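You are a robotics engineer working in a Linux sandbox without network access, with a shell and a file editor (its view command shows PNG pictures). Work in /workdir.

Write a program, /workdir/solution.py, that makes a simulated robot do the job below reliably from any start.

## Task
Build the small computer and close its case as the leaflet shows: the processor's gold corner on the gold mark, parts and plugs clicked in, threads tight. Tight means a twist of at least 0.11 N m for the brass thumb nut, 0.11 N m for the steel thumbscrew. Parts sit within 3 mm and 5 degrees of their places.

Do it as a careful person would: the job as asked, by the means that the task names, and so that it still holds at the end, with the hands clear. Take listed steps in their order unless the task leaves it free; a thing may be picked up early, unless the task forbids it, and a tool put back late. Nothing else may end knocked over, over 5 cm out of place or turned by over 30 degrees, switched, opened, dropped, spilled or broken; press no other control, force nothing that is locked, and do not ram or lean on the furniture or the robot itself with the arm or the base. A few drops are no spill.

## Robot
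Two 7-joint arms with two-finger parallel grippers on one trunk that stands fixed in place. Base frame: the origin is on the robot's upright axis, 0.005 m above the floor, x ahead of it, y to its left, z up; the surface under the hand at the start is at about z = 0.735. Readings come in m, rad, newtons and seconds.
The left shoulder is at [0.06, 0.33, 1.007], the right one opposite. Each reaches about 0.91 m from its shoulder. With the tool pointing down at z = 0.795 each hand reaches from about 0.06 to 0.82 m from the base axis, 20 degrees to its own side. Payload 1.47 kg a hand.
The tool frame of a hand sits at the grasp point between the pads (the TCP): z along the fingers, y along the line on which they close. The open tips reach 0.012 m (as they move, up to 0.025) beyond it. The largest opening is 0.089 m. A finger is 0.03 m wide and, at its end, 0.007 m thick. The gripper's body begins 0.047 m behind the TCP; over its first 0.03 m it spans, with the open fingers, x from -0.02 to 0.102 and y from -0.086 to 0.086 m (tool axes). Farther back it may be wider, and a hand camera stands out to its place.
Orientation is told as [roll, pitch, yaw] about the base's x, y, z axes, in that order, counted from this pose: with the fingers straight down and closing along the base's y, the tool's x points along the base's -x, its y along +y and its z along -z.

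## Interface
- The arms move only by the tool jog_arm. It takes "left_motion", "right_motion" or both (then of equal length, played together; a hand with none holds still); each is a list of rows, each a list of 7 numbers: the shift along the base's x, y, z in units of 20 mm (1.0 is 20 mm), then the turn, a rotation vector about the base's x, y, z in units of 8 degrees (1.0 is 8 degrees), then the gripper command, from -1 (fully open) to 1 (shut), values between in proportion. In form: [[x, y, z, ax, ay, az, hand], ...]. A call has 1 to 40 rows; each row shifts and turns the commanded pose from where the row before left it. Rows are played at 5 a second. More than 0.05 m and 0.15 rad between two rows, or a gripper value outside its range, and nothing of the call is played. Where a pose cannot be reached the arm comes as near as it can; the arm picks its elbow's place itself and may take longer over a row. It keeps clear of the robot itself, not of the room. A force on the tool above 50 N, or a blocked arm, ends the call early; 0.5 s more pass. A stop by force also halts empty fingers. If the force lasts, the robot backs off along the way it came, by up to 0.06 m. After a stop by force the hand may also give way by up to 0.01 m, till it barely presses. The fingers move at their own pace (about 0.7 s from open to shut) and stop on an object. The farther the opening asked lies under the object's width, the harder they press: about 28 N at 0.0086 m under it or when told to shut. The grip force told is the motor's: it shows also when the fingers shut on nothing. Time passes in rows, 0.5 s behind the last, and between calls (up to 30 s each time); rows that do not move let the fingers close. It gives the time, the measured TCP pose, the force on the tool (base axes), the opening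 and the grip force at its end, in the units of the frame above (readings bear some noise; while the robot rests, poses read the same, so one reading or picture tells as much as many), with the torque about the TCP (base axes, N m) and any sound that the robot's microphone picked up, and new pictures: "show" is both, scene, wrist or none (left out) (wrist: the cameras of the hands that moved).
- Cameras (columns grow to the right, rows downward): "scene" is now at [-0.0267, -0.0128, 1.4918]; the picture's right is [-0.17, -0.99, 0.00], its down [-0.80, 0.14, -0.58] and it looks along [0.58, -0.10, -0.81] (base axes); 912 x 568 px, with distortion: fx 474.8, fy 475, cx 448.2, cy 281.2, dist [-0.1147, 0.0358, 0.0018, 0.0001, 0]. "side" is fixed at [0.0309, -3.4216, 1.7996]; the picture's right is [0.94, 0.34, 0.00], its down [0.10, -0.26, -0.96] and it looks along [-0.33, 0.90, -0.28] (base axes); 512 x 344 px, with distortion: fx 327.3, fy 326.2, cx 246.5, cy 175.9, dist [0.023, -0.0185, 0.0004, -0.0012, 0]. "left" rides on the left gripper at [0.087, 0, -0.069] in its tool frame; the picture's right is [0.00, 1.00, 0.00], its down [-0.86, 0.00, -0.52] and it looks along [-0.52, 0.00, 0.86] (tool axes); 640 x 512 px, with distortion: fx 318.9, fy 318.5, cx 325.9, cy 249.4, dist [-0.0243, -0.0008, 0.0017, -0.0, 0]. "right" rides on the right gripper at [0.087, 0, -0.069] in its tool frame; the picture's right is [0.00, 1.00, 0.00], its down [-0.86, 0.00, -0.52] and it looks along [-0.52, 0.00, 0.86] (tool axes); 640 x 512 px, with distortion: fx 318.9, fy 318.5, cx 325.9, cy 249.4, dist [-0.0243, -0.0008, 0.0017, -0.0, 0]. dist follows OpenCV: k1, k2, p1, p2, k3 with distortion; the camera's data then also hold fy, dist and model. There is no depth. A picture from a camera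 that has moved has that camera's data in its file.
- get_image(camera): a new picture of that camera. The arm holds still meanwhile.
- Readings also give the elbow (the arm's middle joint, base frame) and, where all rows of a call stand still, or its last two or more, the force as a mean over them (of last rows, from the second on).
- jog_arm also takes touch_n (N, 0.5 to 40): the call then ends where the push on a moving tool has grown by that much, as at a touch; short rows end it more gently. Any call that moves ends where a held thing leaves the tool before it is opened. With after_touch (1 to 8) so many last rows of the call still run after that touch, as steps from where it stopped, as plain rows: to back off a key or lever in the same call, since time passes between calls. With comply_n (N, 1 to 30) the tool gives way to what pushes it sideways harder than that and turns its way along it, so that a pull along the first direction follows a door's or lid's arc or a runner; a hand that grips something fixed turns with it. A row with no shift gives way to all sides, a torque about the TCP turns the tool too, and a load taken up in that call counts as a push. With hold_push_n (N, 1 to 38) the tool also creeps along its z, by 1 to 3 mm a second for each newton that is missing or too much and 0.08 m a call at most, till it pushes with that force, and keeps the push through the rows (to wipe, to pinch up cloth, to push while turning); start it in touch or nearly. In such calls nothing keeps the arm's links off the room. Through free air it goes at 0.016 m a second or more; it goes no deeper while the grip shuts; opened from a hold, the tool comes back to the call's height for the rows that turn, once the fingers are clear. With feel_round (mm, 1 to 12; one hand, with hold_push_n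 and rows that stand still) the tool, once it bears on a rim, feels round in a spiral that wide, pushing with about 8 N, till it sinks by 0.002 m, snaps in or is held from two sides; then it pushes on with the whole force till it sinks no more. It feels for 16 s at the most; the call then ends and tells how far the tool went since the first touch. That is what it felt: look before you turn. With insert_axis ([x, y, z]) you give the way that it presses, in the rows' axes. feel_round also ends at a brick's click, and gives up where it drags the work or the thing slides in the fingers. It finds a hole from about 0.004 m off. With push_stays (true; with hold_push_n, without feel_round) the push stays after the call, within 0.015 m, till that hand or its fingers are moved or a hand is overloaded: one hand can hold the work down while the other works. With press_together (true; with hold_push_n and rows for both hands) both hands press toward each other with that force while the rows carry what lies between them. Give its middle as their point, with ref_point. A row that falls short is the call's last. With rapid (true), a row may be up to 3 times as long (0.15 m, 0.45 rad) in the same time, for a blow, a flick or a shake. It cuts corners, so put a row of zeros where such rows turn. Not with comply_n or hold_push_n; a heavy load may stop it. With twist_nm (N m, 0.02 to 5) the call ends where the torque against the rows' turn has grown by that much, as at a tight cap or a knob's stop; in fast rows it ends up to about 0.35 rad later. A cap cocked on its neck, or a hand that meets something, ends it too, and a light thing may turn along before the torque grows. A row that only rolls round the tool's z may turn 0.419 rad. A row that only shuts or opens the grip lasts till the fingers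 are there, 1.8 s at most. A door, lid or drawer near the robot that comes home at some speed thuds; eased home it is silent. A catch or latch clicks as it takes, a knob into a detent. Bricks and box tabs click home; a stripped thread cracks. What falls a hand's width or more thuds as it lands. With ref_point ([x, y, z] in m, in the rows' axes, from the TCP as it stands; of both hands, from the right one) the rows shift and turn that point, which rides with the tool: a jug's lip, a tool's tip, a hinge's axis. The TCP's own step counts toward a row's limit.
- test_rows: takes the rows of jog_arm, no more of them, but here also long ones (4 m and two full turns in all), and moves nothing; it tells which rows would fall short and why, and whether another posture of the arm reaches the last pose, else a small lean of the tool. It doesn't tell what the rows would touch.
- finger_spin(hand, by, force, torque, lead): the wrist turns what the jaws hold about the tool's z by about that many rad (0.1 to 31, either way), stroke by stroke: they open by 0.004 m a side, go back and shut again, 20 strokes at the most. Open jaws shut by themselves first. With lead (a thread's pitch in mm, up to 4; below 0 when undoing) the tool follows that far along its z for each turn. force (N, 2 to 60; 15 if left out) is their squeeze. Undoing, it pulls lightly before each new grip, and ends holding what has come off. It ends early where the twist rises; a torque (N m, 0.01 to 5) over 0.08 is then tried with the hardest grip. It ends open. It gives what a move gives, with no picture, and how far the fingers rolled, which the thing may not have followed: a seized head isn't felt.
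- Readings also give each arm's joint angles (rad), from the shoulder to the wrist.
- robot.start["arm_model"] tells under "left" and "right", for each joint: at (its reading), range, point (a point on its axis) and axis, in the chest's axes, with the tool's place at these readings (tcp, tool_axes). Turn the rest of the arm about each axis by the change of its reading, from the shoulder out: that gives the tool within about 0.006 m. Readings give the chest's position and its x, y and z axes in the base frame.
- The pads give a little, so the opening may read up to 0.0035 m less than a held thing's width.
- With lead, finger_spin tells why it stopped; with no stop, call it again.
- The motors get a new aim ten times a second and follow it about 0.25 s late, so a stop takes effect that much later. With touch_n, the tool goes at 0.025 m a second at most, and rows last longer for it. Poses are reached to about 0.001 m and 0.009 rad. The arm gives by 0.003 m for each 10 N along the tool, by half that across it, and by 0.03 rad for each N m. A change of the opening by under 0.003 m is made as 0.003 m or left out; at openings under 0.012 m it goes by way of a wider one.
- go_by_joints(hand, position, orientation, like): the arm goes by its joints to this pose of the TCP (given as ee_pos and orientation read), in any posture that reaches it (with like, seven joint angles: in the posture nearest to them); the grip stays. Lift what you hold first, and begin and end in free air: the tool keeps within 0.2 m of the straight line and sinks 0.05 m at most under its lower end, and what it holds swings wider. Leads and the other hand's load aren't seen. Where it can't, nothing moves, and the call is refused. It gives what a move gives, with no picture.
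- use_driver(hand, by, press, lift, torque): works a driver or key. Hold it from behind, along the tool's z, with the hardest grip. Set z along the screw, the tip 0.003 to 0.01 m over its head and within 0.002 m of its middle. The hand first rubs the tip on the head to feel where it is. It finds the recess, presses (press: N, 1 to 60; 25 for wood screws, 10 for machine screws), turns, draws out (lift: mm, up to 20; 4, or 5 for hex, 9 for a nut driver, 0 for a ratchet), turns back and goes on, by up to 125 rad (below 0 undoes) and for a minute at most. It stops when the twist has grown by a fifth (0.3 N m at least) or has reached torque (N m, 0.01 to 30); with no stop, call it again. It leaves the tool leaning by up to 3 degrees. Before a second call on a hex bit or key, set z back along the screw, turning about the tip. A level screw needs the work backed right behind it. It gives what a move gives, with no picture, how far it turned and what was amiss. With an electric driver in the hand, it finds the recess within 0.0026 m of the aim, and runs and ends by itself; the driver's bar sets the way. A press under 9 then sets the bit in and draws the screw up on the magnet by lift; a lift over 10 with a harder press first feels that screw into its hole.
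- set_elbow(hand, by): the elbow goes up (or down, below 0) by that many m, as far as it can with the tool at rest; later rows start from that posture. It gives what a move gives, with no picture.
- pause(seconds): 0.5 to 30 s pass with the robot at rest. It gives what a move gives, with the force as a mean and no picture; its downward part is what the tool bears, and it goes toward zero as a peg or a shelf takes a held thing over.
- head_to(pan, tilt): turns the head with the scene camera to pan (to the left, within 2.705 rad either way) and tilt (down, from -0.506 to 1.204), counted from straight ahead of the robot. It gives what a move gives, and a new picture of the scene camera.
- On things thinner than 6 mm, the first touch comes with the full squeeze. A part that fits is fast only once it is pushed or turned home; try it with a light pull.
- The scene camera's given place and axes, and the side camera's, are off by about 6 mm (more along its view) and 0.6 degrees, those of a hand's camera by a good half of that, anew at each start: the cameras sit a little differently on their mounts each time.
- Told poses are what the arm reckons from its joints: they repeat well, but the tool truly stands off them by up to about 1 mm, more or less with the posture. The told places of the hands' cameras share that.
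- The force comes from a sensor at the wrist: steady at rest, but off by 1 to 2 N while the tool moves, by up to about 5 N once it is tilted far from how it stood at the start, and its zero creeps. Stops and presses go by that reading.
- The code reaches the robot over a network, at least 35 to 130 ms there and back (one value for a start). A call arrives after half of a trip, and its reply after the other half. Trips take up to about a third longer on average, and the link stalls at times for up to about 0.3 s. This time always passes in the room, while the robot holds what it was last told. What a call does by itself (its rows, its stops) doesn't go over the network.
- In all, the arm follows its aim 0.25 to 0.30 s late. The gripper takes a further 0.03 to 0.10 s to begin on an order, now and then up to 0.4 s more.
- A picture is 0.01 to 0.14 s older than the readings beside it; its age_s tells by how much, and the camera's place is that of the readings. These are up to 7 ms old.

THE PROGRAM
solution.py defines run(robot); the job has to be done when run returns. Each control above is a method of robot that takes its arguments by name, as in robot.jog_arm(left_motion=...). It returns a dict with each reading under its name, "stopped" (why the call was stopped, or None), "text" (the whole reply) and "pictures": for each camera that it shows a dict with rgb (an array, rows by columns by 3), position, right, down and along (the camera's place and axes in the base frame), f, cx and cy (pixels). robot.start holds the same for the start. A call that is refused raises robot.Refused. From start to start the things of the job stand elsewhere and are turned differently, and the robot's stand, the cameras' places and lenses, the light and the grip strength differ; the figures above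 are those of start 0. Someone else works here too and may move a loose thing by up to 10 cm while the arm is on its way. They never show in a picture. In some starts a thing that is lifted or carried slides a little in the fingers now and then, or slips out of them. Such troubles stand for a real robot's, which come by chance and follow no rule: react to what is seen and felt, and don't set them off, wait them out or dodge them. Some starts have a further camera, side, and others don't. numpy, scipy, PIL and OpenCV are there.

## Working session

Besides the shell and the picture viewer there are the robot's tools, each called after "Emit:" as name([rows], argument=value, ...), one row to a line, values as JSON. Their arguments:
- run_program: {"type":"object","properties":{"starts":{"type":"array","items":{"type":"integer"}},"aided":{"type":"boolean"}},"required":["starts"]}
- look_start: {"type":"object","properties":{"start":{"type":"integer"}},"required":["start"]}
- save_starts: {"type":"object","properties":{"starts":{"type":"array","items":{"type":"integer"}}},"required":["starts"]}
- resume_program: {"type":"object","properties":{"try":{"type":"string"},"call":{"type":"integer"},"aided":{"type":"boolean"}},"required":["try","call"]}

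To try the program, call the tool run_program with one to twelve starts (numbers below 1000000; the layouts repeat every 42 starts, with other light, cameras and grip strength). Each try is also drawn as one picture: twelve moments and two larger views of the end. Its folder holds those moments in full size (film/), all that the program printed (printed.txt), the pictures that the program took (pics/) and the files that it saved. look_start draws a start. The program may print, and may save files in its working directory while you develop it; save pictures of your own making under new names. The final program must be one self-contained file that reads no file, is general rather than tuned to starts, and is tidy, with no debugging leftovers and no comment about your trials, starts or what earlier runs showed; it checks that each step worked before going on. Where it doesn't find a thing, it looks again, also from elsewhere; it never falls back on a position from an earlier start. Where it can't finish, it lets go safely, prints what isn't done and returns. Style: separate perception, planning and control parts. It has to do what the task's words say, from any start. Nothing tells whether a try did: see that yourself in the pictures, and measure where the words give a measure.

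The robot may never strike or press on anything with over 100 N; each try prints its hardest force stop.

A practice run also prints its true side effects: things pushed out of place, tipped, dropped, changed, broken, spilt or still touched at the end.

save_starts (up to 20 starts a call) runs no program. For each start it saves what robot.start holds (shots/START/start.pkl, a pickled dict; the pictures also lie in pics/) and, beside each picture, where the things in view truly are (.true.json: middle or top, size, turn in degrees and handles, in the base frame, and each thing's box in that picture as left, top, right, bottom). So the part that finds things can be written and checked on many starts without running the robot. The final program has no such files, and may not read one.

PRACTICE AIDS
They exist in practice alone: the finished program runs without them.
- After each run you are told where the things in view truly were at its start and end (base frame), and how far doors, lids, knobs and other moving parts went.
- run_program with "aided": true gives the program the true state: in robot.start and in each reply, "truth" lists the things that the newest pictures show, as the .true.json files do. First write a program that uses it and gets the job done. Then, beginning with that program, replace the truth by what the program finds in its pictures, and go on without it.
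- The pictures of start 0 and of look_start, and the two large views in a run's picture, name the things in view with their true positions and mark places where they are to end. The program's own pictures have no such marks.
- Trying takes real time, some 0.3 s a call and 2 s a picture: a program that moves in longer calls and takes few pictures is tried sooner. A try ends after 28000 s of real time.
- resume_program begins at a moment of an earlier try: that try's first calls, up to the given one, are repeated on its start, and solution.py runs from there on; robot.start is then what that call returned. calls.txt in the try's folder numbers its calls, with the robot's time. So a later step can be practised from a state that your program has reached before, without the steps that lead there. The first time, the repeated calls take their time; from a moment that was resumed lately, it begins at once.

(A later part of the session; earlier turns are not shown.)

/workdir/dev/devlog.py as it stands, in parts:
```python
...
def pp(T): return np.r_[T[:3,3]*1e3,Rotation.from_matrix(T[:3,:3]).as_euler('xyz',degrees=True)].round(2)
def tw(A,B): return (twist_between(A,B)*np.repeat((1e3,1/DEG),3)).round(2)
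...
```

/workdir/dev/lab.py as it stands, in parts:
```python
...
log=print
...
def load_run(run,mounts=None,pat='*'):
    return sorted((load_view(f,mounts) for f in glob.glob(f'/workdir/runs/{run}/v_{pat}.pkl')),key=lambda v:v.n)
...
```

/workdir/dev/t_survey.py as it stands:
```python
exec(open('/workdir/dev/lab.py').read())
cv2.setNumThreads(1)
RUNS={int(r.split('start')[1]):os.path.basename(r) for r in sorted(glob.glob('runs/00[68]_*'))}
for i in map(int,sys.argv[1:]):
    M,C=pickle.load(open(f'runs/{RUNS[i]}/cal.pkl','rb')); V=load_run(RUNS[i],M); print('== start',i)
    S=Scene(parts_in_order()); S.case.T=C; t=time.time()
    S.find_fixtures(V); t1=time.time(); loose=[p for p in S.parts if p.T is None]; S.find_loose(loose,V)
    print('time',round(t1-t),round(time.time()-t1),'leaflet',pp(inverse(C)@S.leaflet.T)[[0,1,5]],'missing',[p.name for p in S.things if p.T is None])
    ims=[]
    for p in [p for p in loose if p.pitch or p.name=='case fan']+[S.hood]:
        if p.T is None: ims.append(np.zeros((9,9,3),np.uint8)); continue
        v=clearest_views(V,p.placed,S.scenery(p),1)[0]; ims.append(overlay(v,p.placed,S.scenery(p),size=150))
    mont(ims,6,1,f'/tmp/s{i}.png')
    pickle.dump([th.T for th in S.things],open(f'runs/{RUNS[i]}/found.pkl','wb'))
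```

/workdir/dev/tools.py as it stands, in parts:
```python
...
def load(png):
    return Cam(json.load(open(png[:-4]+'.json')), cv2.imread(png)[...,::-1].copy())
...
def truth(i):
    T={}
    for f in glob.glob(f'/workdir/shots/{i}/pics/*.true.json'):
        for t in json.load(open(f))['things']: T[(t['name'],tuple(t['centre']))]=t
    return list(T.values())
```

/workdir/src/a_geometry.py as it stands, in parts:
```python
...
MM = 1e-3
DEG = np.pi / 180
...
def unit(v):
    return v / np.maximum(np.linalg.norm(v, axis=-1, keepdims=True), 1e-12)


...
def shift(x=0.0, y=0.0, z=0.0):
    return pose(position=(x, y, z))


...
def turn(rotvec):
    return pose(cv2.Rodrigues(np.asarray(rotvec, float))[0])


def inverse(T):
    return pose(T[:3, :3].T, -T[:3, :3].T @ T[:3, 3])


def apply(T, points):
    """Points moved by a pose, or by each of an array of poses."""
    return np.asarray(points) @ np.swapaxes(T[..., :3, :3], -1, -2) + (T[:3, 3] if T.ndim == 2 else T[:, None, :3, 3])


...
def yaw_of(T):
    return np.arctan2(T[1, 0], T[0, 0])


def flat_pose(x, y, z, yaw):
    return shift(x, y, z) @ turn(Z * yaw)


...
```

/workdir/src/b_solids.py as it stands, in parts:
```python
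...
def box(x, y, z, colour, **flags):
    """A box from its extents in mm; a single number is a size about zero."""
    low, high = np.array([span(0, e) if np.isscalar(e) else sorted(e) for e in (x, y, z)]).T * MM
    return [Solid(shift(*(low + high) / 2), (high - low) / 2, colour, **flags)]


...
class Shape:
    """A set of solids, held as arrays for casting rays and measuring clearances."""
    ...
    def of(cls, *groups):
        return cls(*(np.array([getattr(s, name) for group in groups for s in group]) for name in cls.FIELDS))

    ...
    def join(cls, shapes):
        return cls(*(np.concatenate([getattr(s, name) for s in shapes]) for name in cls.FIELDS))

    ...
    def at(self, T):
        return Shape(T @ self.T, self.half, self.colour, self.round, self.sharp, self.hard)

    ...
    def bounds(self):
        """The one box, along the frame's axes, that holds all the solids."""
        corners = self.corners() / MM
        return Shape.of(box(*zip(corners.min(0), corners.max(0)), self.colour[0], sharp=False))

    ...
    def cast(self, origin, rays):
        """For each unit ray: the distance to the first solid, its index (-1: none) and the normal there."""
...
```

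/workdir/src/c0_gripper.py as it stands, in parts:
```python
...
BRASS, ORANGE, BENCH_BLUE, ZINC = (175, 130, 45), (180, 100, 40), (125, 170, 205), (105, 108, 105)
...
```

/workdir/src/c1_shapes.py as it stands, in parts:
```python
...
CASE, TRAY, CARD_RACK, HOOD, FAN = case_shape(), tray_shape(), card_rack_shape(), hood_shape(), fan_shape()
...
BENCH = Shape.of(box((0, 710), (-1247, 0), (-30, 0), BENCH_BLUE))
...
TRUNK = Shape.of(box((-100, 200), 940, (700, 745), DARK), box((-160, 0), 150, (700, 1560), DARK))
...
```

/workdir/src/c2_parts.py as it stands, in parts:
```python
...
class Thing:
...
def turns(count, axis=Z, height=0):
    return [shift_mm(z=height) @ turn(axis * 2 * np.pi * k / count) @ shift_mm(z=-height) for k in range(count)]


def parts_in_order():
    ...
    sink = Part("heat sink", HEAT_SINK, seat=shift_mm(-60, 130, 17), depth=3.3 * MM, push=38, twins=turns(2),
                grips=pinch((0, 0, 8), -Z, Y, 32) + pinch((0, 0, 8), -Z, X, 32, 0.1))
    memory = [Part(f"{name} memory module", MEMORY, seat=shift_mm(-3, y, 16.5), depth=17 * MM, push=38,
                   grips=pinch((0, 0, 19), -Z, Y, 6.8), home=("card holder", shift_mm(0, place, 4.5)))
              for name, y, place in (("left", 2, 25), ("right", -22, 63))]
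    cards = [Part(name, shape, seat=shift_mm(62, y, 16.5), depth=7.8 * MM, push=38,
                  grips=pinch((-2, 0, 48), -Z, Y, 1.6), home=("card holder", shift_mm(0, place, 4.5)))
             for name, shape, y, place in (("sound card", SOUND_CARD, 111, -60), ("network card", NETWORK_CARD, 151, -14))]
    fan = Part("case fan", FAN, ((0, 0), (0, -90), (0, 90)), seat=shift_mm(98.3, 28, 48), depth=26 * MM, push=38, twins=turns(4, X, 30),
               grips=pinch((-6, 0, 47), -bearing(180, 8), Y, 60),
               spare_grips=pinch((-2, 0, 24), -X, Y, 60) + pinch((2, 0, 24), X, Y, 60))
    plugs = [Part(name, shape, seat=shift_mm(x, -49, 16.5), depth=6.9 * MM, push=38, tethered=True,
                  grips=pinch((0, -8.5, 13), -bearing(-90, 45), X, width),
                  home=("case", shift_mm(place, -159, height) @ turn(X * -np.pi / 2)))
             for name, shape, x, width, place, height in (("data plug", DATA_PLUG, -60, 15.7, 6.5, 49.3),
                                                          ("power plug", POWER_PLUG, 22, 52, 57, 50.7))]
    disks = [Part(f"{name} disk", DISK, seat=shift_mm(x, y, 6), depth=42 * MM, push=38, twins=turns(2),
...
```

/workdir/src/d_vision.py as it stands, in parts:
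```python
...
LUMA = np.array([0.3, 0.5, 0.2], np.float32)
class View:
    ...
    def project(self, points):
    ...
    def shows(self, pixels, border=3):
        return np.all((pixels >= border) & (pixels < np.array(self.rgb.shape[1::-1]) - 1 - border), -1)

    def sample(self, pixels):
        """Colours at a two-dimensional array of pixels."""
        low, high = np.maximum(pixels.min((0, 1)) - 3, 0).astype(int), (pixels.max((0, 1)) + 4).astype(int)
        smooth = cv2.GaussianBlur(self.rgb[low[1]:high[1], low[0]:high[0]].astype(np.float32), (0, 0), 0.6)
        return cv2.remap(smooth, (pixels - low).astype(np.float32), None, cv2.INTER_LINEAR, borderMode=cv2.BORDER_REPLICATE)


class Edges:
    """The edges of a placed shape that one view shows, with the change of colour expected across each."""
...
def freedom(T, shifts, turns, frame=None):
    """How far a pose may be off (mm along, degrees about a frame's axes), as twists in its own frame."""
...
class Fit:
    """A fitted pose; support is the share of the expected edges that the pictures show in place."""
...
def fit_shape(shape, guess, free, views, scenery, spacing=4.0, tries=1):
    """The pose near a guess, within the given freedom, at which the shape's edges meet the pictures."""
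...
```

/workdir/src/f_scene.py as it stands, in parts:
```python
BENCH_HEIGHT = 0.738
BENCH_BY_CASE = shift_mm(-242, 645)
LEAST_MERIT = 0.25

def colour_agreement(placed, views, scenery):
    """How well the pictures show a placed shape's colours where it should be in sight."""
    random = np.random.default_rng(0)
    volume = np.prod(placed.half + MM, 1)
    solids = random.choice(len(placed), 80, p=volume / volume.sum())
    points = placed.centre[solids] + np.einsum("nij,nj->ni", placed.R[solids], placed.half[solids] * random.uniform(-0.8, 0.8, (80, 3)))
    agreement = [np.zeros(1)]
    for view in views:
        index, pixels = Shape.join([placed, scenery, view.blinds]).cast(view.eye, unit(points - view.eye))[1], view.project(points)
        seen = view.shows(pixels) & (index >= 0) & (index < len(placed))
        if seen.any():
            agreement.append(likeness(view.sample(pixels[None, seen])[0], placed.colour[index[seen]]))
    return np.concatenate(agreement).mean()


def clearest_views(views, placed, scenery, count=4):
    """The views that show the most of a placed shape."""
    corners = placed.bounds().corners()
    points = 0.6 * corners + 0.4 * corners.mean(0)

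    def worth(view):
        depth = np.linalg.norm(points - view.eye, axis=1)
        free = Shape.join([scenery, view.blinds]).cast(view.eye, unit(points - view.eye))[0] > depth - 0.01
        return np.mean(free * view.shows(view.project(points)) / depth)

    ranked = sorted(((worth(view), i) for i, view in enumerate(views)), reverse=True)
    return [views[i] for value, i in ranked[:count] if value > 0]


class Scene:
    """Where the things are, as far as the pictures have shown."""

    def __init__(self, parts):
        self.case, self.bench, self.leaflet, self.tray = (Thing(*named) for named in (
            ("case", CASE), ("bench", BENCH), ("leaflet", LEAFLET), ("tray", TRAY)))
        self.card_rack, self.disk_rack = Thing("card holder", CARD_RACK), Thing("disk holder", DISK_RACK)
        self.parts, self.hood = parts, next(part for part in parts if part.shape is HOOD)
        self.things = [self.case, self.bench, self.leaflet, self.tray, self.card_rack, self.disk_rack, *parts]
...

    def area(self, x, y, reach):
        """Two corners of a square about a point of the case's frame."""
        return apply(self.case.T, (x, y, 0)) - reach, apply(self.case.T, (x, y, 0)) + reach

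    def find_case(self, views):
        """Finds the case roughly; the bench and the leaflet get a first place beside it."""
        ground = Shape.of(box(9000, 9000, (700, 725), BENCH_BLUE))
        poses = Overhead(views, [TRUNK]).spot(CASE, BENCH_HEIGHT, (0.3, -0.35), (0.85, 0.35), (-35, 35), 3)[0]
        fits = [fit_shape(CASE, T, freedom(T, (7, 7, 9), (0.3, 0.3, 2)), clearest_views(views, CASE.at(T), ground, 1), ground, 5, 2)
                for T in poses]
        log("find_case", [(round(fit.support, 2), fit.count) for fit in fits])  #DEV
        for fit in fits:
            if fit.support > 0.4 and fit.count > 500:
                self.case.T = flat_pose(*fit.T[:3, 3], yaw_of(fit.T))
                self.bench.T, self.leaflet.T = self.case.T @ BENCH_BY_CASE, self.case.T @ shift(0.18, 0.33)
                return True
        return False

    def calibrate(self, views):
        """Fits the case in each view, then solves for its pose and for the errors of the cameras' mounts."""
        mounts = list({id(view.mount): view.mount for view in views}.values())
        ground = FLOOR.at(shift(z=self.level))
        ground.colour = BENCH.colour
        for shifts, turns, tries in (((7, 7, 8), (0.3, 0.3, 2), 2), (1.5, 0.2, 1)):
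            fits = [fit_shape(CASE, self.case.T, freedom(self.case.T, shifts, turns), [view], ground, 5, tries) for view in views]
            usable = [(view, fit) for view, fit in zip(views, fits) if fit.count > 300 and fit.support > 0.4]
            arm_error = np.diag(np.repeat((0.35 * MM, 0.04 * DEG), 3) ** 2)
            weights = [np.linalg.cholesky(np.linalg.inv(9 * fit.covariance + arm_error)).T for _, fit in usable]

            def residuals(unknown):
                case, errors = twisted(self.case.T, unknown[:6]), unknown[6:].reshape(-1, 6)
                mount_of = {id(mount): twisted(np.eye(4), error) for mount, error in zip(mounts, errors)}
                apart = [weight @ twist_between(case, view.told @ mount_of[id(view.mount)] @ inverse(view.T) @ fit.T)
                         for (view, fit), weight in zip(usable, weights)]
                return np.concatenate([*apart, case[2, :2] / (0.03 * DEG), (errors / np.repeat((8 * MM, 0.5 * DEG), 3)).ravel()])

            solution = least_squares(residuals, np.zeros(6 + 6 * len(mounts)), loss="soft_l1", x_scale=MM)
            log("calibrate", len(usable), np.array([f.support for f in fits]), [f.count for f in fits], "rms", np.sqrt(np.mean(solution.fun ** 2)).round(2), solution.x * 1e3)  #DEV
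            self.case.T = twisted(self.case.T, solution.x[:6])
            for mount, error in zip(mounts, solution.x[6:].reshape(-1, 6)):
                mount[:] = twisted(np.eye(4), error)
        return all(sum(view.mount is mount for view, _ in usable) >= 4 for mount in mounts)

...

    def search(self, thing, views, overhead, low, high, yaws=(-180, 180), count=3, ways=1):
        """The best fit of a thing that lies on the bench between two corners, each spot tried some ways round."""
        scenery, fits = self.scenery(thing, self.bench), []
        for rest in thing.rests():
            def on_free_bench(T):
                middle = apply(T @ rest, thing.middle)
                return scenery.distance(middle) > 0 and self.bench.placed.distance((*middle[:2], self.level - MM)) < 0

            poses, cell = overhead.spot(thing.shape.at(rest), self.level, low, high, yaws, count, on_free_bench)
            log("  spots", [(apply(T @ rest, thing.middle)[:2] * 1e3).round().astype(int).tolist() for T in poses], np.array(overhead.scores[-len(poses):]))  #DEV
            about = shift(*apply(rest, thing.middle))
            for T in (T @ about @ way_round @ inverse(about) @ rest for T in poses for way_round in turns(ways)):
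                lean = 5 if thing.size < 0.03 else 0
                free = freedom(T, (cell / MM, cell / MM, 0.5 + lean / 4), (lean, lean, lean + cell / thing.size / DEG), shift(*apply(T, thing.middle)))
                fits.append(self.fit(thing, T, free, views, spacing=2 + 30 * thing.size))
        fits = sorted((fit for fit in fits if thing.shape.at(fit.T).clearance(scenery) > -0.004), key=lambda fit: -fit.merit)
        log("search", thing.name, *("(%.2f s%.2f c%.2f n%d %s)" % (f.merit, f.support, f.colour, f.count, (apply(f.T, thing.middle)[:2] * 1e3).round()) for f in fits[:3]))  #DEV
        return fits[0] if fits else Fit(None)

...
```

```bash
cd /workdir && mkdir -p old && cp src/e_detect.py src/f_scene.py old/ && cat > src/e_detect.py <<'E'
def likeness(rgb, colour):
    """How well pixels agree with a colour (0 to 1), allowing for shade and a colour cast."""
    apart = np.log((np.asarray(rgb, np.float32) + 15) / (np.asarray(colour, np.float32) + 15))
    shade = apart @ LUMA
    leeway = (0.04 + 0.4 * np.var(np.log(np.add(colour, 15)), -1)).astype(np.float32)
    return np.exp(-((apart * apart) @ LUMA - shade * shade) / leeway - ((shade + 0.15) / 0.75) ** 2)


def colour_agreement(placed, views, scenery):
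    """How well the pictures show a placed shape's colours where it should be in sight."""
    random = np.random.default_rng(0)
    volume = np.prod(placed.half + MM, 1)
    solids = random.choice(len(placed), 80, p=volume / volume.sum())
    points = placed.centre[solids] + np.einsum("nij,nj->ni", placed.R[solids], placed.half[solids] * random.uniform(-0.8, 0.8, (80, 3)))
    agreement = [np.zeros(1)]
    for view in views:
        index, pixels = Shape.join([placed, scenery, view.blinds]).cast(view.eye, unit(points - view.eye))[1], view.project(points)
        seen = view.shows(pixels) & (index >= 0) & (index < len(placed))
        if seen.any():
            agreement.append(likeness(view.sample(pixels[None, seen])[0], placed.colour[index[seen]]))
    return np.concatenate(agreement).mean()


def clearest_views(views, placed, scenery, count=4):
    """The views that show the most of a placed shape."""
    corners = placed.bounds().corners()
    points = 0.6 * corners + 0.4 * corners.mean(0)

    def worth(view):
        depth = np.linalg.norm(points - view.eye, axis=1)
        free = Shape.join([scenery, view.blinds]).cast(view.eye, unit(points - view.eye))[0] > depth - 0.01
        return np.mean(free * view.shows(view.project(points)) / depth)

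    ranked = sorted(((worth(view), i) for i, view in enumerate(views)), reverse=True)
    return [views[i] for value, i in ranked[:count] if value > 0]


def colour_spots(colour, radius, grid, views, hiding, count):
    """The points of an even grid at which a round patch of a colour stands out most from the bench."""
    total, weight = np.zeros((2, *grid.shape[:2]))
    for view in views:
        clear = np.ones(view.rgb.shape[:2], np.uint8)
        for corners in Shape.join([view.blinds, hiding]).corners().reshape(-1, 8, 3):
            if np.mean(apply(inverse(view.T), corners)[:, 2]) > 0.012:
                cv2.fillConvexPoly(clear, cv2.convexHull(view.project(corners).astype(np.int32)), 0)
        pixels = view.project(grid).astype(np.float32)
        rgb = cv2.remap(view.rgb, pixels, None, cv2.INTER_LINEAR)
        seen = cv2.remap(cv2.erode(clear, np.ones((3, 3))), pixels, None, cv2.INTER_NEAREST) * unit(view.eye - grid)[..., 2] ** 8
        total += seen * (likeness(rgb, colour) + np.clip(np.log((rgb[..., 0] + 15.0) / (rgb[..., 2] + 15.0)), -0.5, 0.5))
        weight += seen
    cells = radius / np.linalg.norm(grid[0, 1] - grid[0, 0])
    value, seen = total / (weight + 1e-6), (weight > 1e-4).astype(float)
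    around = ndimage.uniform_filter(value, int(8 * cells)) / (ndimage.uniform_filter(seen, int(8 * cells)) + 1e-6)
    score = ndimage.gaussian_filter((value - around) * seen, 0.6 * cells)
    is_peak = (score == ndimage.maximum_filter(score, int(3 * cells))) & (score > 0.05)
    log("  spots", [((p[:2] * 1e3).astype(int).tolist(), round(s, 2)) for s, p in sorted(zip(score[is_peak], grid[is_peak]), key=lambda a: -a[0])[:count]])  #DEV
    return grid[is_peak][np.argsort(-score[is_peak])[:count]]


def edge_field(rgb, blur):
    """Cosine and sine of twice the direction across the edge at each pixel, where it stands out."""
    logs = np.log(rgb.astype(np.float32) + 15)
    dx, dy = (cv2.Sobel(logs, cv2.CV_32F, *order, scale=1 / 8) for order in ((1, 0), (0, 1)))
    xx, yy, xy = (cv2.GaussianBlur(product @ LUMA, (0, 0), 0.6) for product in (dx * dx, dy * dy, dx * dy))
    doubled = np.dstack([xx - yy, 2 * xy]) / (xx + yy + 0.06 ** 2)[..., None]
    return cv2.GaussianBlur(doubled, (0, 0), blur) - cv2.GaussianBlur(doubled, (0, 0), 4 * blur)


def sweep(shape, guess, reach, leeway, views, scenery):
    """The best score and pose among all level shifts (up to reach) and turns (up to leeway degrees) of a shape."""
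    placed = shape.at(guess)
    middle, radius = placed.bounds().centre[0], np.linalg.norm(placed.bounds().half[0, :2])
    views = clearest_views(views, placed, scenery, 2)
    pixel = min((np.linalg.norm(view.eye - middle) / view.K[0, 0] for view in views), default=MM)
    step = max(1.5 * pixel, radius / 25, reach / 30)
    ticks = np.linspace(-reach, reach, 1 + 2 * int(np.ceil(reach / step)))
    offsets, placed = np.array([(x, y, 0) for x in ticks for y in ticks]), placed[placed.radius > step]
    fields, best = [edge_field(view.rgb, 0.36 * step / pixel) for view in views], (0.0, guess)
    for heading in np.arange(15 - leeway, leeway, 30) * DEG:
        turned = shift(*middle) @ turn(Z * heading) @ shift(*-middle)
        edges = [Edges(view, placed.at(turned), scenery, 2 + 0.22 * radius / pixel) for view in views]
        edges = [(e, field) for e, field in zip(edges, fields) if len(e.points)]
        count = int(np.ceil(30 * DEG * radius / step / 1.2))
        for angle in ((np.arange(count) + 0.5) / count - 0.5) * 30 * DEG:
            further, score = shift(*middle) @ turn(Z * angle) @ shift(*-middle), np.zeros(len(offsets))
            for e, field in edges:
                pixels = e.view.project(offsets[:, None] + apply(further, e.points)).astype(np.float32)
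                doubled = 2 * (np.arctan2(e.normal[:, 1], e.normal[:, 0]) - angle)
                expected = np.c_[np.cos(doubled), np.sin(doubled)] * e.weight[:, None]
                score += cv2.remap(field, pixels, None, cv2.INTER_LINEAR).reshape(len(offsets), -1) @ expected.ravel()
            score /= 10 + sum(e.weight.sum() for e, _ in edges)
            if score.max() > best[0]:
                best = score.max(), shift(*offsets[score.argmax()]) @ further @ turned @ guess
    return best
E
python3 - <<'E'
s=open('/workdir/src/f_scene.py').read()
a=s.index('def colour_agreement'); b=s.index('class Scene')
s=s[:a]+s[b:]
a=s.index('    def area(self'); b=s.index('    def calibrate')
s=s[:a]+'''    def find_case(self, views):
        """Finds the case roughly; the bench and the leaflet get a first place beside it."""
        ground = Shape.of(box(9000, 9000, (700, 725), BENCH_BLUE))
        T = sweep(CASE, shift(0.57, 0, BENCH_HEIGHT), 0.22, 30, views, ground)[1]
        fit = fit_shape(CASE, T, freedom(T, (7, 7, 9), (0.3, 0.3, 2)), clearest_views(views, CASE.at(T), ground, 1), ground, 5, 2)
        log("find_case", round(fit.support, 2), fit.count, pp(fit.T))  #DEV
        if fit.support > 0.4 and fit.count > 500:
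            self.case.T = flat_pose(*fit.T[:3, 3], yaw_of(fit.T))
            self.bench.T, self.leaflet.T = self.case.T @ BENCH_BY_CASE, self.case.T @ shift(0.18, 0.33)
        return self.case.T is not None

'''+s[b:]
a=s.index('    def search(self')
s=s[:a]+'''    def search(self, thing, guesses, reach, leeway, views):
        """The best fit of a thing that rests near one of the guesses."""
        scenery = self.scenery(thing)
        found = sorted((sweep(thing.shape, T, reach, leeway, views, scenery) for T in guesses), key=lambda hit: -hit[0])
        log("  swept", [((apply(T, thing.middle)[:2] * 1e3).astype(int).tolist(), round(s, 2)) for s, T in found[:4]])  #DEV
        fits, lean, play = [Fit(None)], 5 * (thing.size < 0.03), 2 + 25 * thing.size
        for score, T in found[:3]:
            if score > 0.6 * found[0][0]:
                free = freedom(T, (play, play, 0.5 + lean / 4), (lean, lean, lean + 2), shift(*apply(T, thing.middle)))
                fits += [self.fit(thing, T @ way, free, views, spacing=2 + 30 * thing.size) for way in turns(1 + (thing is self.hood))]
        fits.sort(key=lambda fit: -fit.merit)
        log("search", thing.name, *("(%.2f s%.2f c%.2f n%d %s)" % (f.merit, f.support, f.colour, f.count, (apply(f.T, thing.middle)[:2] * 1e3).round()) for f in fits[:3] if f.T is not None))  #DEV
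        return fits[0]

    def find_fixtures(self, views):
        """Finds the bench, the leaflet, the hood and the holders, with the parts that stand in them."""
        self.bench.T, self.leaflet.T = self.case.T @ BENCH_BY_CASE, None
        self.bench.T = fit_shape(BENCH, self.bench.T, freedom(self.bench.T, (8, 8, 0), (0, 0, 0.3), self.case.T), views,
                                 Shape.join([self.scenery(self.bench), TRUNK]), 12).T
        for thing, (x, y), reach, leeway in ((self.hood, (0.02, -0.42), 0.2, 90), (self.leaflet, (0.22, 0.33), 0.15, 15),
                                             (self.tray, (-0.17, 0.11), 0.09, 15), (self.disk_rack, (-0.1, 0.42), 0.14, 45),
                                             (self.card_rack, (0.08, 0.37), 0.14, 45)):
            held = [part for part in self.parts if part.home and part.home[0] == thing.name]
            whole = Thing(thing.name, Shape.join([thing.shape, *(part.shape.at(part.home[1]) for part in held)])) if held else thing
            fit = self.search(whole, [self.case.T @ shift(x, y)], reach, leeway, views)
            thing.T = fit.T if fit.support > 0.22 else None
        holders = {thing.name: thing.T for thing in self.things}
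        for part in self.parts:
            if part.home and holders[part.home[0]] is not None:
                part.T = holders[part.home[0]] @ part.home[1]
        return all(thing.T is not None for thing in (self.hood, self.leaflet, self.tray, self.card_rack, self.disk_rack))

    def find_loose(self, part, views):
        """Finds a part that lies on the bench; if it is not found, it is left without a place."""
        rests = [shift(*-apply(rest, part.middle)[:2]) @ rest for rest in part.rests()]
        lying, hiding = part.shape.at(rests[0]), Shape.join([TRUNK, self.scenery(part, self.bench)[1:]])
        main = np.prod(lying.half, 1).argmax() if part.pitch else (lying.centre[:, 2] * lying.hard).argmax()
        grid = apply(self.bench.T, np.dstack(np.broadcast_arrays(*np.ogrid[0:0.6:0.003, -1.24:0:0.003], lying.centre[main, 2])))
        spots = colour_spots(lying.colour[main], np.sort(part.bounds.half[0])[1], grid, views, hiding, 5)
        fit = self.search(part, [shift(x, y, self.level) @ rest for x, y, _ in spots for rest in rests], 0.004 + 0.4 * min(part.size, 0.04), 180, views)
        part.T = fit.T if fit.merit > LEAST_MERIT else None
'''
open('/workdir/src/f_scene.py','w').write(s)
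s=open('/workdir/dev/t_survey.py').read()
s=s.replace("S.find_loose(loose,V)","[S.find_loose(p,V) for p in sorted(loose,key=lambda p:-p.size) if not p.home]").replace("S.case.T=C; t=time.time()","t=time.time(); S.find_case(load_run(RUNS[i])[:1] if 0 else [v for v in load_run(RUNS[i],None,'*left_survey')][:1]); print('case err',tw(C,S.case.T) if S.case.T is not None else None,round(time.time()-t)); S.case.T=C; t=time.time()")
open('/workdir/dev/t_survey.py','w').write(s)
E
export OMP_NUM_THREADS=1 OPENBLAS_NUM_THREADS=1; (python3 dev/t_survey.py 0 1 2 3 4 5 > /tmp/a.out 2>&1 &  python3 dev/t_survey.py 6 7 8 9 10 11 > /tmp/b.out 2>&1; wait); cat /tmp/a.out /tmp/b.out > /tmp/c.out;  head -36 /tmp/c.out | cut -c1-170; grep -E "^time|Error|case err" /tmp/c.out
```

```text
== start 0
find_case 0.61 1433 [551.22 -64.01 729.28  -0.1   -0.1  -13.69]
case err [ 1.28 -3.48 -5.03 -0.    0.   -0.01] 1
  swept [([530, -433], 0.16)]
search hood (0.44 s0.38 c0.86 n5004 [ 526. -434.]) (0.10 s0.09 c0.84 n5187 [ 527. -434.])
  swept [([935, 180], 0.17)]
search leaflet (0.65 s0.65 c0.71 n164 [938. 183.])
  swept [([421, -63], 0.16)]
search tray (0.16 s0.17 c0.63 n941 [424. -52.])
  swept [([515, 385], 0.2)]
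search disk holder (0.49 s0.58 c0.55 n1416 [514. 386.])
  swept [([726, 322], 0.17)]
search card holder (0.45 s0.55 c0.52 n847 [728. 324.])
  spots [([462, 256], 0.74), ([174, -580], 0.55), ([704, -710], 0.42), ([886, -4], 0.41), ([249, -271], 0.37)]
  swept [([462, 258], 0.26), ([724, -728], 0.07), ([866, 12], 0.06), ([234, -265], 0.05)]
search cooler (0.74 s0.71 c0.75 n617 [463. 261.])
  spots [([469, 622], 0.39), ([952, 504], 0.34), ([614, 586], 0.25), ([412, 74], 0.21), ([359, -141], 0.19)]
  swept [([415, 63], 0.08), ([347, -152], 0.06), ([347, -152], 0.06), ([371, -158], 0.06)]
search case fan (0.12 s0.13 c0.63 n731 [421.  69.]) (0.05 s0.07 c0.45 n1434 [ 351. -147.]) (0.05 s0.07 c0.41 n1211 [ 350. -146.])
  spots [([722, 155], 0.88), ([358, 133], 0.86), ([619, 465], 0.84), ([469, 622], 0.55), ([941, 506], 0.52)]
  swept [([366, 149], 0.15), ([733, 145], 0.13), ([623, 467], 0.09), ([482, 620], 0.06)]
search rear thumb nut (0.74 s0.65 c0.84 n191 [366. 149.]) (0.70 s0.71 c0.69 n169 [733. 145.]) (0.20 s0.34 c0.28 n175 [627. 464.])
  spots [([722, 155], 0.88), ([619, 465], 0.84), ([469, 622], 0.55), ([941, 506], 0.52), ([539, 605], 0.45)]
  swept [([733, 145], 0.13), ([623, 467], 0.09), ([482, 620], 0.06), ([554, 603], 0.05)]
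search front thumb nut (0.70 s0.71 c0.69 n169 [733. 145.]) (0.20 s0.34 c0.28 n175 [627. 464.])
  spots [([612, 463], 1.04), ([949, 504], 0.57), ([867, -6], 0.55), ([469, 622], 0.46), ([544, 604], 0.37)]
  swept [([612, 465], 0.09), ([853, 0], 0.05), ([953, 518], 0.04), ([480, 608], 0.04)]
search heat sink (0.49 s0.57 c0.57 n680 [612. 466.])
  spots [([469, 622], 0.64), ([539, 605], 0.52), ([344, 38], 0.52), ([600, 590], 0.5), ([941, 506], 0.5)]
  swept [([337, 33], 0.13), ([603, 599], 0.12), ([474, 631], 0.12), ([551, 612], 0.11)]
search left thumbscrew (0.25 s0.20 c0.94 n78 [473. 632.]) (0.24 s0.25 c0.65 n195 [339.  39.]) (0.12 s0.09 c0.97 n99 [603. 600.])
  spots [([469, 622], 0.64), ([539, 605], 0.52), ([344, 38], 0.52), ([600, 590], 0.5), ([941, 506], 0.5)]
  swept [([337, 33], 0.13), ([603, 599], 0.12), ([474, 631], 0.12), ([551, 612], 0.11)]
search right thumbscrew (0.25 s0.20 c0.94 n78 [473. 632.]) (0.24 s0.25 c0.65 n195 [339.  39.]) (0.12 s0.09 c0.97 n99 [603. 600.])
time 3 18 leaflet [243.75 326.28   1.35] missing ['tray', 'processor', 'clock cell', 'case fan', 'left thumbscrew', 'right thumbscrew']
== start 1
case err [ 1.28 -3.48 -5.03 -0.    0.   -0.01] 1
time 3 18 leaflet [243.75 326.28   1.35] missing ['tray', 'processor', 'clock cell', 'case fan', 'left thumbscrew', 'right thumbscrew']
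case err [ 4.69  4.47 -2.39 -0.03 -0.01  0.04] 1
time 3 18 leaflet [227.94 340.27   7.94] missing ['case fan']
case err [ 0.91  0.6   7.95 -0.   -0.01  0.09] 1
time 3 13 leaflet [214.72 378.99   1.4 ] missing ['case fan']
case err [ 7.    0.35  3.15  0.   -0.   -0.02] 1
time 4 13 leaflet [263.7  343.24  -3.76] missing ['case fan']
case err [ 2.75  3.44  3.47 -0.01 -0.02 -0.2 ] 1
time 3 14 leaflet [248.09 396.57  -1.24] missing ['case fan']
case err [-0.28  4.35 -0.16 -0.02 -0.01 -0.16] 1
time 4 16 leaflet [227.66 292.83   1.75] missing ['hood']
case err [ 2.69 -4.12  3.69 -0.01 -0.    0.29] 1
time 3 14 leaflet [231.05 398.97   1.55] missing ['case fan']
case err [ 6.39  5.28 11.63 -0.01 -0.01  0.25] 1
time 4 14 leaflet [209.65 285.68   1.88] missing ['case fan', 'right thumbscrew']
case err [ 3.84  1.6   7.43 -0.01 -0.02 -0.01] 1
time 3 14 leaflet [228.57 406.71   0.79] missing ['case fan', 'left thumbscrew', 'right thumbscrew']
case err [ 3.59  4.83  1.11 -0.01  0.    0.69] 1
time 4 11 leaflet [198.29 404.27  -6.37] missing ['case fan']
case err [ 2.22  3.95 -2.2  -0.01 -0.01  0.04] 1
time 4 16 leaflet [236.36 325.25   0.71] missing ['case fan', 'left thumbscrew', 'right thumbscrew']
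case err [-0.94  3.96 -6.63  0.01 -0.    0.29] 1
time 3 17 leaflet [223.43 383.12  -4.81] missing ['case fan', 'hood']
```

```bash
cd /workdir && grep -E -B1 "search (hood|leaflet|tray)" /tmp/c.out | grep -v "^--" | paste - - - - - - | sed 's/search//g; s/swept//g; s/  */ /g' | cut -c1-260; cat > /tmp/x.py <<'E'
exec(open('/workdir/dev/lab.py').read())
RUNS={int(r.split('start')[1]):os.path.basename(r) for r in sorted(glob.glob('runs/00[68]_*'))}
for i in range(12):
    M,C=pickle.load(open(f'runs/{RUNS[i]}/cal.pkl','rb')); tr=pickle.load(open(f'runs/{RUNS[i]}/truth.pkl','rb'))['truth']
    y=yaw_of(C)/DEG
    f=lambda n:[(t['centre'][:2],(apply(inverse(C),t['centre'])*1e3).round().astype(int).tolist(),round(t['yaw']-y)) for t in tr.get(n,[])]
    print(i,round(y),f('black case hood'),f('square processor'))
E
python3 /tmp/x.py
```

```text
 [([530, -433], 0.16)]	 hood (0.44 s0.38 c0.86 n5004 [ 526. -434.]) (0.10 s0.09 c0.84 n5187 [ 527. -434.])	 [([935, 180], 0.17)]	 leaflet (0.65 s0.65 c0.71 n164 [938. 183.])	 [([421, -63], 0.16)]	 tray (0.16 s0.17 c0.63 n941 [424. -52.])
 [([361, -477], 0.08)]	 hood (0.32 s0.31 c0.72 n5064 [ 356. -486.]) (0.11 s0.10 c0.74 n2641 [ 361. -483.])	 [([872, 187], 0.17)]	 leaflet (0.57 s0.55 c0.74 n185 [873. 188.])	 [([340, -84], 0.21)]	 tray (0.45 s0.43 c0.74 n1113 [342. -81.])
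 [([708, -446], 0.13)]	 hood (0.25 s0.25 c0.69 n1739 [ 709. -458.]) (0.08 s0.08 c0.70 n3283 [ 707. -436.])	 [([882, 320], 0.12)]	 leaflet (0.63 s0.63 c0.69 n174 [882. 324.])	 [([466, -167], 0.18)]	 tray (0.59 s0.58 c0.72 n1075 [ 470. -167.])
 [([480, -454], 0.1)]	 hood (0.60 s0.64 c0.64 n3312 [ 478. -450.]) (0.06 s0.06 c0.65 n4760 [ 460. -450.])	 [([804, 393], 0.11)]	 leaflet (0.25 s0.29 c0.59 n176 [791. 406.])	 [([314, 10], 0.22)]	 tray (0.52 s0.49 c0.76 n1076 [313. 13.])
 [([701, -382], 0.11)]	 hood (0.06 s0.06 c0.73 n2969 [ 699. -381.]) (0.04 s0.04 c0.74 n5450 [ 699. -381.])	 [([784, 482], 0.09)]	 leaflet (0.30 s0.34 c0.59 n179 [786. 482.])	 [([394, -13], 0.17)]	 tray (0.48 s0.45 c0.75 n1046 [396. -11.])
 [([657, -429], 0.09), ([183, 571], 0.06), ([719, 119], 0.05)]	 hood (0.69 s0.63 c0.79 n2934 [ 654. -429.]) (0.04 s0.04 c0.79 n5762 [ 648. -429.]) (0.01 s0.01 c0.17 n2905 [191. 559.])	 [([456, -304], 0.08)]	 hood (0.06 s0.10 c0.25 n6263 [ 467. -294.]) (0.01 s0
 [([457, 3], 0.17)]	 tray (0.57 s0.54 c0.74 n1275 [460. 8.])	 [([667, -414], 0.09), ([711, 574], 0.06), ([489, 610], 0.03)]	 hood (0.09 s0.08 c0.77 n1788 [ 668. -427.]) (0.05 s0.05 c0.71 n4670 [ 661. -413.]) (0.02 s0.04 c0.08 n189 [701. 581.])	 [([478, -436], 
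 [([893, 301], 0.11)]	 leaflet (0.46 s0.54 c0.55 n200 [890. 294.])	 [([349, 0], 0.19)]	 tray (0.64 s0.58 c0.79 n1251 [350. 1.])	 [([507, -435], 0.16)]	 hood (0.67 s0.64 c0.74 n5118 [ 508. -433.]) (0.07 s0.07 c0.77 n3520 [ 508. -434.])
 [([791, 306], 0.1)]	 leaflet (0.46 s0.47 c0.67 n235 [787. 301.])	 [([374, -30], 0.17)]	 tray (0.56 s0.50 c0.82 n1274 [377. -25.])	 [([606, -392], 0.13)]	 hood (0.51 s0.43 c0.90 n4147 [ 617. -390.]) (0.07 s0.06 c0.87 n4865 [ 608. -389.])
 [([1035, 309], 0.16)]	 leaflet (0.39 s0.44 c0.59 n129 [1032. 312.])	 [([464, 13], 0.15)]	 tray (0.55 s0.52 c0.76 n1053 [461. 18.])	 [([653, -422], 0.12)]	 hood (0.80 s0.69 c0.85 n4866 [ 650. -421.]) (0.10 s0.09 c0.83 n3268 [ 650. -421.])
 [([732, 382], 0.11)]	 leaflet (0.41 s0.51 c0.50 n169 [727. 378.])	 [([358, -96], 0.2)]	 tray (0.67 s0.62 c0.78 n1048 [356. -95.])	 [([653, -392], 0.16)]	 hood (0.48 s0.42 c0.83 n4187 [ 652. -393.]) (0.08 s0.07 c0.81 n4858 [ 652. -393.])
 [([795, 359], 0.11)]	 leaflet (0.53 s0.55 c0.67 n204 [793. 360.])	 [([385, -65], 0.18)]	 tray (0.50 s0.49 c0.73 n1133 [384. -65.])	 [([565, -419], 0.16)]	 hood (0.24 s0.21 c0.85 n5328 [ 562. -434.]) (0.08 s0.07 c0.83 n3570 [ 567. -422.])
 [([903, 333], 0.14)]	 leaflet (0.46 s0.54 c0.55 n167 [904. 332.])	 [([399, 42], 0.18)]	 tray (0.56 s0.53 c0.77 n1189 [399. 44.])	 [([618, 82], 0.09), ([424, 650], 0.06), ([920, 152], 0.05), ([519, -598], 0.04)]	 hood (0.07 s0.09 c0.44 n5576 [612. 66.]) (0.07 
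0 -14 [([0.526, -0.434], [64, -369, 77], 192)] [([0.415, 0.077], [-164, 101, 19], -90)]
1 -10 [([0.362, -0.483], [-90, -396, 76], -87)] [([0.362, 0.039], [-177, 118, 19], -90)]
2 6 [([0.713, -0.467], [38, -387, 77], 95)] [([0.451, -0.046], [-178, 59, 19], -87)]
3 6 [([0.459, -0.449], [-80, -477, 76], 81)] [([0.3, 0.134], [-178, 119, 19], -90)]
4 14 [([0.637, -0.426], [-44, -449, 76], 67)] [([0.363, 0.107], [-178, 135, 19], -88)]
5 -8 [([0.728, -0.437], [160, -379, 76], -156)] [([0.476, 0.129], [-167, 148, 19], -89)]
6 -11 [([0.479, -0.437], [45, -396, 77], 162)] [([0.367, 0.122], [-174, 130, 18], -87)]
7 7 [([0.507, -0.434], [-88, -404, 76], -91)] [([0.356, 0.095], [-169, 140, 18], -88)]
8 -14 [([0.606, -0.389], [60, -376, 78], 189)] [([0.489, 0.135], [-181, 104, 20], -90)]
9 10 [([0.65, -0.421], [53, -376, 76], 30)] [([0.334, 0.025], [-177, 120, 19], -90)]
10 12 [([0.651, -0.392], [16, -379, 77], 168)] [([0.358, 0.055], [-177, 119, 19], -90)]
11 -8 [([0.567, -0.422], [67, -416, 76], -114)] [([0.41, 0.166], [-168, 145, 19], -87)]
```

```bash
cd /workdir && python3 - <<'E'
s=open('/workdir/src/e_detect.py').read()
a=s.index('def colour_spots'); 
s=s[:a]+'''def colour_spots(colours, radius, grid, views, hiding, count):
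    """The points of an even, level grid at which a round patch of some colours stands out most from the bench."""
    total, weight = np.zeros((2, *grid.shape[:2]))
    for view in views:
        clear = np.ones(view.rgb.shape[:2], np.uint8)
        for corners in Shape.join([view.blinds, hiding]).corners().reshape(-1, 8, 3):
            if np.mean(apply(inverse(view.T), corners)[:, 2]) > 0.012:
                cv2.fillConvexPoly(clear, cv2.convexHull(view.project(corners).astype(np.int32)), 0)
        pixels = view.project(grid).astype(np.float32)
        seen = cv2.remap(cv2.erode(clear, np.ones((3, 3))), pixels, None, cv2.INTER_NEAREST) > 0
        rgb, steep = cv2.remap(view.rgb, pixels, None, cv2.INTER_LINEAR)[seen], unit(view.eye - grid[seen])[:, 2] ** 8
        total[seen] += steep * (np.max([likeness(rgb, colour) for colour in colours], 0) - likeness(rgb, BENCH_BLUE))
        weight[seen] += steep
    cells = radius / np.linalg.norm(grid[0, 1] - grid[0, 0])
    value, seen = total / (weight + 1e-6), (weight > 1e-4).astype(float)
    around = ndimage.uniform_filter(value, int(6 * cells)) / (ndimage.uniform_filter(seen, int(6 * cells)) + 1e-6)
    score = ndimage.gaussian_filter((value - around) * seen, 0.6 * cells, mode="constant")
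    is_peak = (score == ndimage.maximum_filter(score, int(3 * cells))) & (score > 0.05)
    log("  spots", [((p[:2] * 1e3).astype(int).tolist(), round(s, 2)) for s, p in sorted(zip(score[is_peak], grid[is_peak]), key=lambda a: -a[0])[:count]])  #DEV
    return grid[is_peak][np.argsort(-score[is_peak])[:count]]


def edge_field(rgb, blur):
    """For each pixel, as far as an edge stands out there: the direction across it, doubled and as it brightens."""
    logs = np.log(rgb.astype(np.float32) + 15)
    dx, dy = (cv2.Sobel(logs, cv2.CV_32F, *order, scale=1 / 8) for order in ((1, 0), (0, 1)))
    xx, yy, xy = (cv2.GaussianBlur(product @ LUMA, (0, 0), 0.6) for product in (dx * dx, dy * dy, dx * dy))
    energy = xx + yy + 0.06 ** 2
    directions = np.dstack([(xx - yy) / energy, 2 * xy / energy, dx @ LUMA / np.sqrt(energy), dy @ LUMA / np.sqrt(energy)])
    return cv2.GaussianBlur(directions, (0, 0), blur) - cv2.GaussianBlur(directions, (0, 0), 4 * blur)


def sweep(shape, guess, reach, leeway, views, scenery):
    """The best score and pose among all level shifts (up to reach) and turns (up to leeway degrees) of a shape."""
    placed = shape.at(guess)
    middle, radius = placed.bounds().centre[0], np.linalg.norm(placed.bounds().half[0, :2])
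    chosen = clearest_views(views, placed, scenery, 4 if radius > 0.1 else 2)
    pixel = min((np.linalg.norm(view.eye - middle) / view.K[0, 0] for view in chosen), default=MM)
    step = max(1.5 * pixel, reach / 25, min(radius / 15, 0.003))
    ticks = np.linspace(-reach, reach, 1 + 2 * int(np.ceil(reach / step)))
    offsets, placed = np.array([(x, y, 0) for x in ticks for y in ticks]), placed[placed.radius > radius / 25]
    fields, best = [edge_field(view.rgb, 0.4 * step / pixel) for view in chosen], (0.0, guess)
    for heading in np.arange(15 - leeway, leeway, 30) * DEG:
        turned = shift(*middle) @ turn(Z * heading) @ shift(*-middle)
        edges = [Edges(view, placed.at(turned), scenery, 2 + 0.15 * radius / pixel) for view in chosen]
        edges = [(e, field) for e, field in zip(edges, fields) if len(e.points)]
        count = int(np.ceil(30 * DEG * radius / step / 1.2))
        for angle in ((np.arange(count) + 0.5) / count - 0.5) * 30 * DEG:
            further, score = shift(*middle) @ turn(Z * angle) @ shift(*-middle), np.zeros(len(offsets))
            for e, field in edges:
                pixels = e.view.project(offsets[:, None] + apply(further, e.points)).astype(np.float32)
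                across, brighter = np.arctan2(e.normal[:, 1], e.normal[:, 0]) - angle, np.clip(e.contrast @ LUMA, -1, 1) ** 3
                expected = np.c_[e.weight * np.cos(2 * across), e.weight * np.sin(2 * across),
                                 brighter * np.cos(across), brighter * np.sin(across)].astype(np.float32)
                score += cv2.remap(field, pixels, None, cv2.INTER_LINEAR).reshape(len(offsets), -1) @ expected.ravel()
            score /= 20 + sum(e.weight.sum() for e, _ in edges)
            if score.max() > best[0]:
                best = score.max(), shift(*offsets[score.argmax()]) @ further @ turned @ guess
    return sweep(shape, best[1], 0.025, 15, views, scenery) if reach > 0.08 else best
'''
open('/workdir/src/e_detect.py','w').write(s)
s=open('/workdir/src/f_scene.py').read()
a=s.index('        lying, hiding =')
s=s[:a]+'''        lying, hiding = part.shape.at(rests[0]), Shape.join([TRUNK, self.scenery(part, self.bench)[1:]])
        grid = apply(self.bench.T, np.dstack(np.broadcast_arrays(*np.ogrid[0:0.6:0.003, -1.24:-0.01:0.003], lying.centre[:, 2].max())))
        spots = colour_spots(np.unique(lying.colour[lying.hard], axis=0), np.median(part.bounds.half), grid, views, hiding, 5)
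        fit = self.search(part, [shift(x, y, self.level) @ rest for x, y, _ in spots for rest in rests], 0.8 * min(part.size, 0.025),
                          90 if 1 < len(part.twins) < 5 else 180, views)
        part.T = fit.T if fit.merit > LEAST_MERIT else None
'''
open('/workdir/src/f_scene.py','w').write(s)
s=open('/workdir/src/c2_parts.py').read()
s=s.replace("((0, 0), (0, -90), (0, 90))","((0, -90), (0, 90), (0, 0))")
open('/workdir/src/c2_parts.py','w').write(s)
s=open('/workdir/dev/t_survey.py').read()
s=s.replace("if not p.home]","if not p.home and p is not S.hood]")
open('/workdir/dev/t_survey.py','w').write(s)
E
export OMP_NUM_THREADS=1 OPENBLAS_NUM_THREADS=1; (python3 dev/t_survey.py 0 1 2 3 4 5 > /tmp/a.out 2>&1 &  python3 dev/t_survey.py 6 7 8 9 10 11 > /tmp/b.out 2>&1; wait); cat /tmp/a.out /tmp/b.out > /tmp/c.out; cat > dev/sum_survey.py <<'E'
import re
for l in open('/tmp/c.out'):
    if l.startswith('=='): print('\n'+l.strip(),end=' ')
    m=re.match(r'search (.*?) \((\S+) s(\S+) c\S+ n(\d+) \[(.*?)\]',l)
    if m: print(m[1].split()[0][:4],m[2],*(['n'+m[4],m[5].replace('.','').split()] if 'screw' in m[1] else []),end=' | ')
    if l.startswith(('time','Trace')) or 'Error' in l: print(l.strip(),end='')
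E
python3 dev/sum_survey.py | tr -d "'"
```

```text
== start 0 hood 0.44 | leaf 0.65 | tray 0.61 | disk 0.49 | card 0.45 | cool 0.74 | case 0.61 | rear 0.75 | fron 0.19 | heat 0.49 | left 0.30 n39 [955, 503] | righ 0.37 n31 [970, 501] | time 7 12 leaflet [243.74 326.27   1.36] missing [front thumb nut]
== start 1 hood 0.87 | leaf 0.57 | tray 0.44 | disk 0.47 | card 0.47 | cool 0.68 | case 0.63 | rear 0.61 | fron 0.24 | heat 0.56 | left 0.60 n133 [262, -256] | righ 0.49 n165 [283, -111] | time 7 13 leaflet [227.94 340.29   7.94] missing [front thumb nut]
== start 2 hood 0.83 | leaf 0.62 | tray 0.59 | disk 0.44 | card 0.40 | cool 0.52 | case 0.81 | rear 0.75 | fron 0.74 | heat 0.68 | left 0.56 n202 [397, 86] | righ 0.26 n135 [803, 216] | time 7 11 leaflet [214.73 379.     1.39] missing []
== start 3 hood 0.05 | leaf 0.47 | tray 0.52 | disk 0.38 | card 0.33 | cool 0.51 | case 0.67 | rear 0.75 | fron 0.65 | heat 0.53 | left 0.61 n148 [365, -204] | righ 0.46 n152 [538, -204] | time 8 12 leaflet [241.89 244.01   5.39] missing [hood]
== start 4 hood 0.77 | leaf 0.56 | tray 0.52 | disk 0.43 | card 0.43 | cool 0.64 | case 0.59 | rear 0.75 | fron 0.73 | heat 0.61 | left 0.34 n164 [527, -205] | righ 0.48 n136 [519, -203] | time 7 12 leaflet [246.05 307.75  -1.19] missing []
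== start 5 hood 0.79 | leaf 0.67 | tray 0.57 | disk 0.49 | card 0.38 | cool 0.66 | case 0.61 | rear 0.73 | fron 0.71 | heat 0.60 | left 0.55 n141 [822, -72] | righ 0.49 n172 [494, -296] | time 7 12 leaflet [227.67 292.83   1.77] missing []
== start 6 hood 0.73 | leaf 0.46 | tray 0.64 | disk 0.47 | card 0.37 | cool 0.64 | case 0.64 | rear 0.74 | fron 0.64 | heat 0.43 | left 0.66 n181 [718, -113] | righ 0.59 n157 [313, -203] | time 7 12 leaflet [231.02 398.89   1.54] missing []
== start 7 hood 0.67 | leaf 0.45 | tray 0.56 | disk 0.41 | card 0.31 | cool 0.58 | case 0.57 | rear 0.66 | fron 0.53 | heat 0.57 | left 0.20 n163 [689, -276] | righ 0.20 n163 [689, -276] | time 7 12 leaflet [209.63 285.71   1.87] missing [left thumbscrew, right thumbscrew]
== start 8 hood 0.61 | leaf 0.40 | tray 0.59 | disk 0.39 | card 0.27 | cool 0.57 | case 0.66 | rear 0.88 | fron 0.57 | heat 0.58 | left 0.48 n161 [492, 198] | righ 0.21 n182 [436, -171] | time 7 11 leaflet [228.5  406.68   0.81] missing [right thumbscrew]
== start 9 hood 0.80 | leaf 0.40 | tray 0.67 | disk 0.43 | card 0.37 | cool 0.56 | case 0.79 | rear 0.60 | fron 0.50 | heat 0.58 | left 0.59 n155 [369, -275] | righ 0.54 n176 [426, -249] | time 7 13 leaflet [198.24 404.4   -6.41] missing []
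== start 10 hood 0.48 | leaf 0.52 | tray 0.50 | disk 0.42 | card 0.30 | cool 0.48 | case 0.60 | rear 0.70 | fron 0.54 | heat 0.53 | left 0.34 n145 [445, -250] | righ 0.44 n203 [342, -80] | time 8 13 leaflet [236.43 325.71   0.73] missing []
== start 11 hood 0.69 | leaf 0.46 | tray 0.59 | disk 0.52 | card 0.35 | cool 0.61 | case 0.50 | rear 0.67 | fron 0.62 | heat 0.38 | left 0.52 n187 [552, 219] | righ 0.36 n111 [324, -348] | time 7 12 leaflet [223.42 383.08  -4.81] missing []
```

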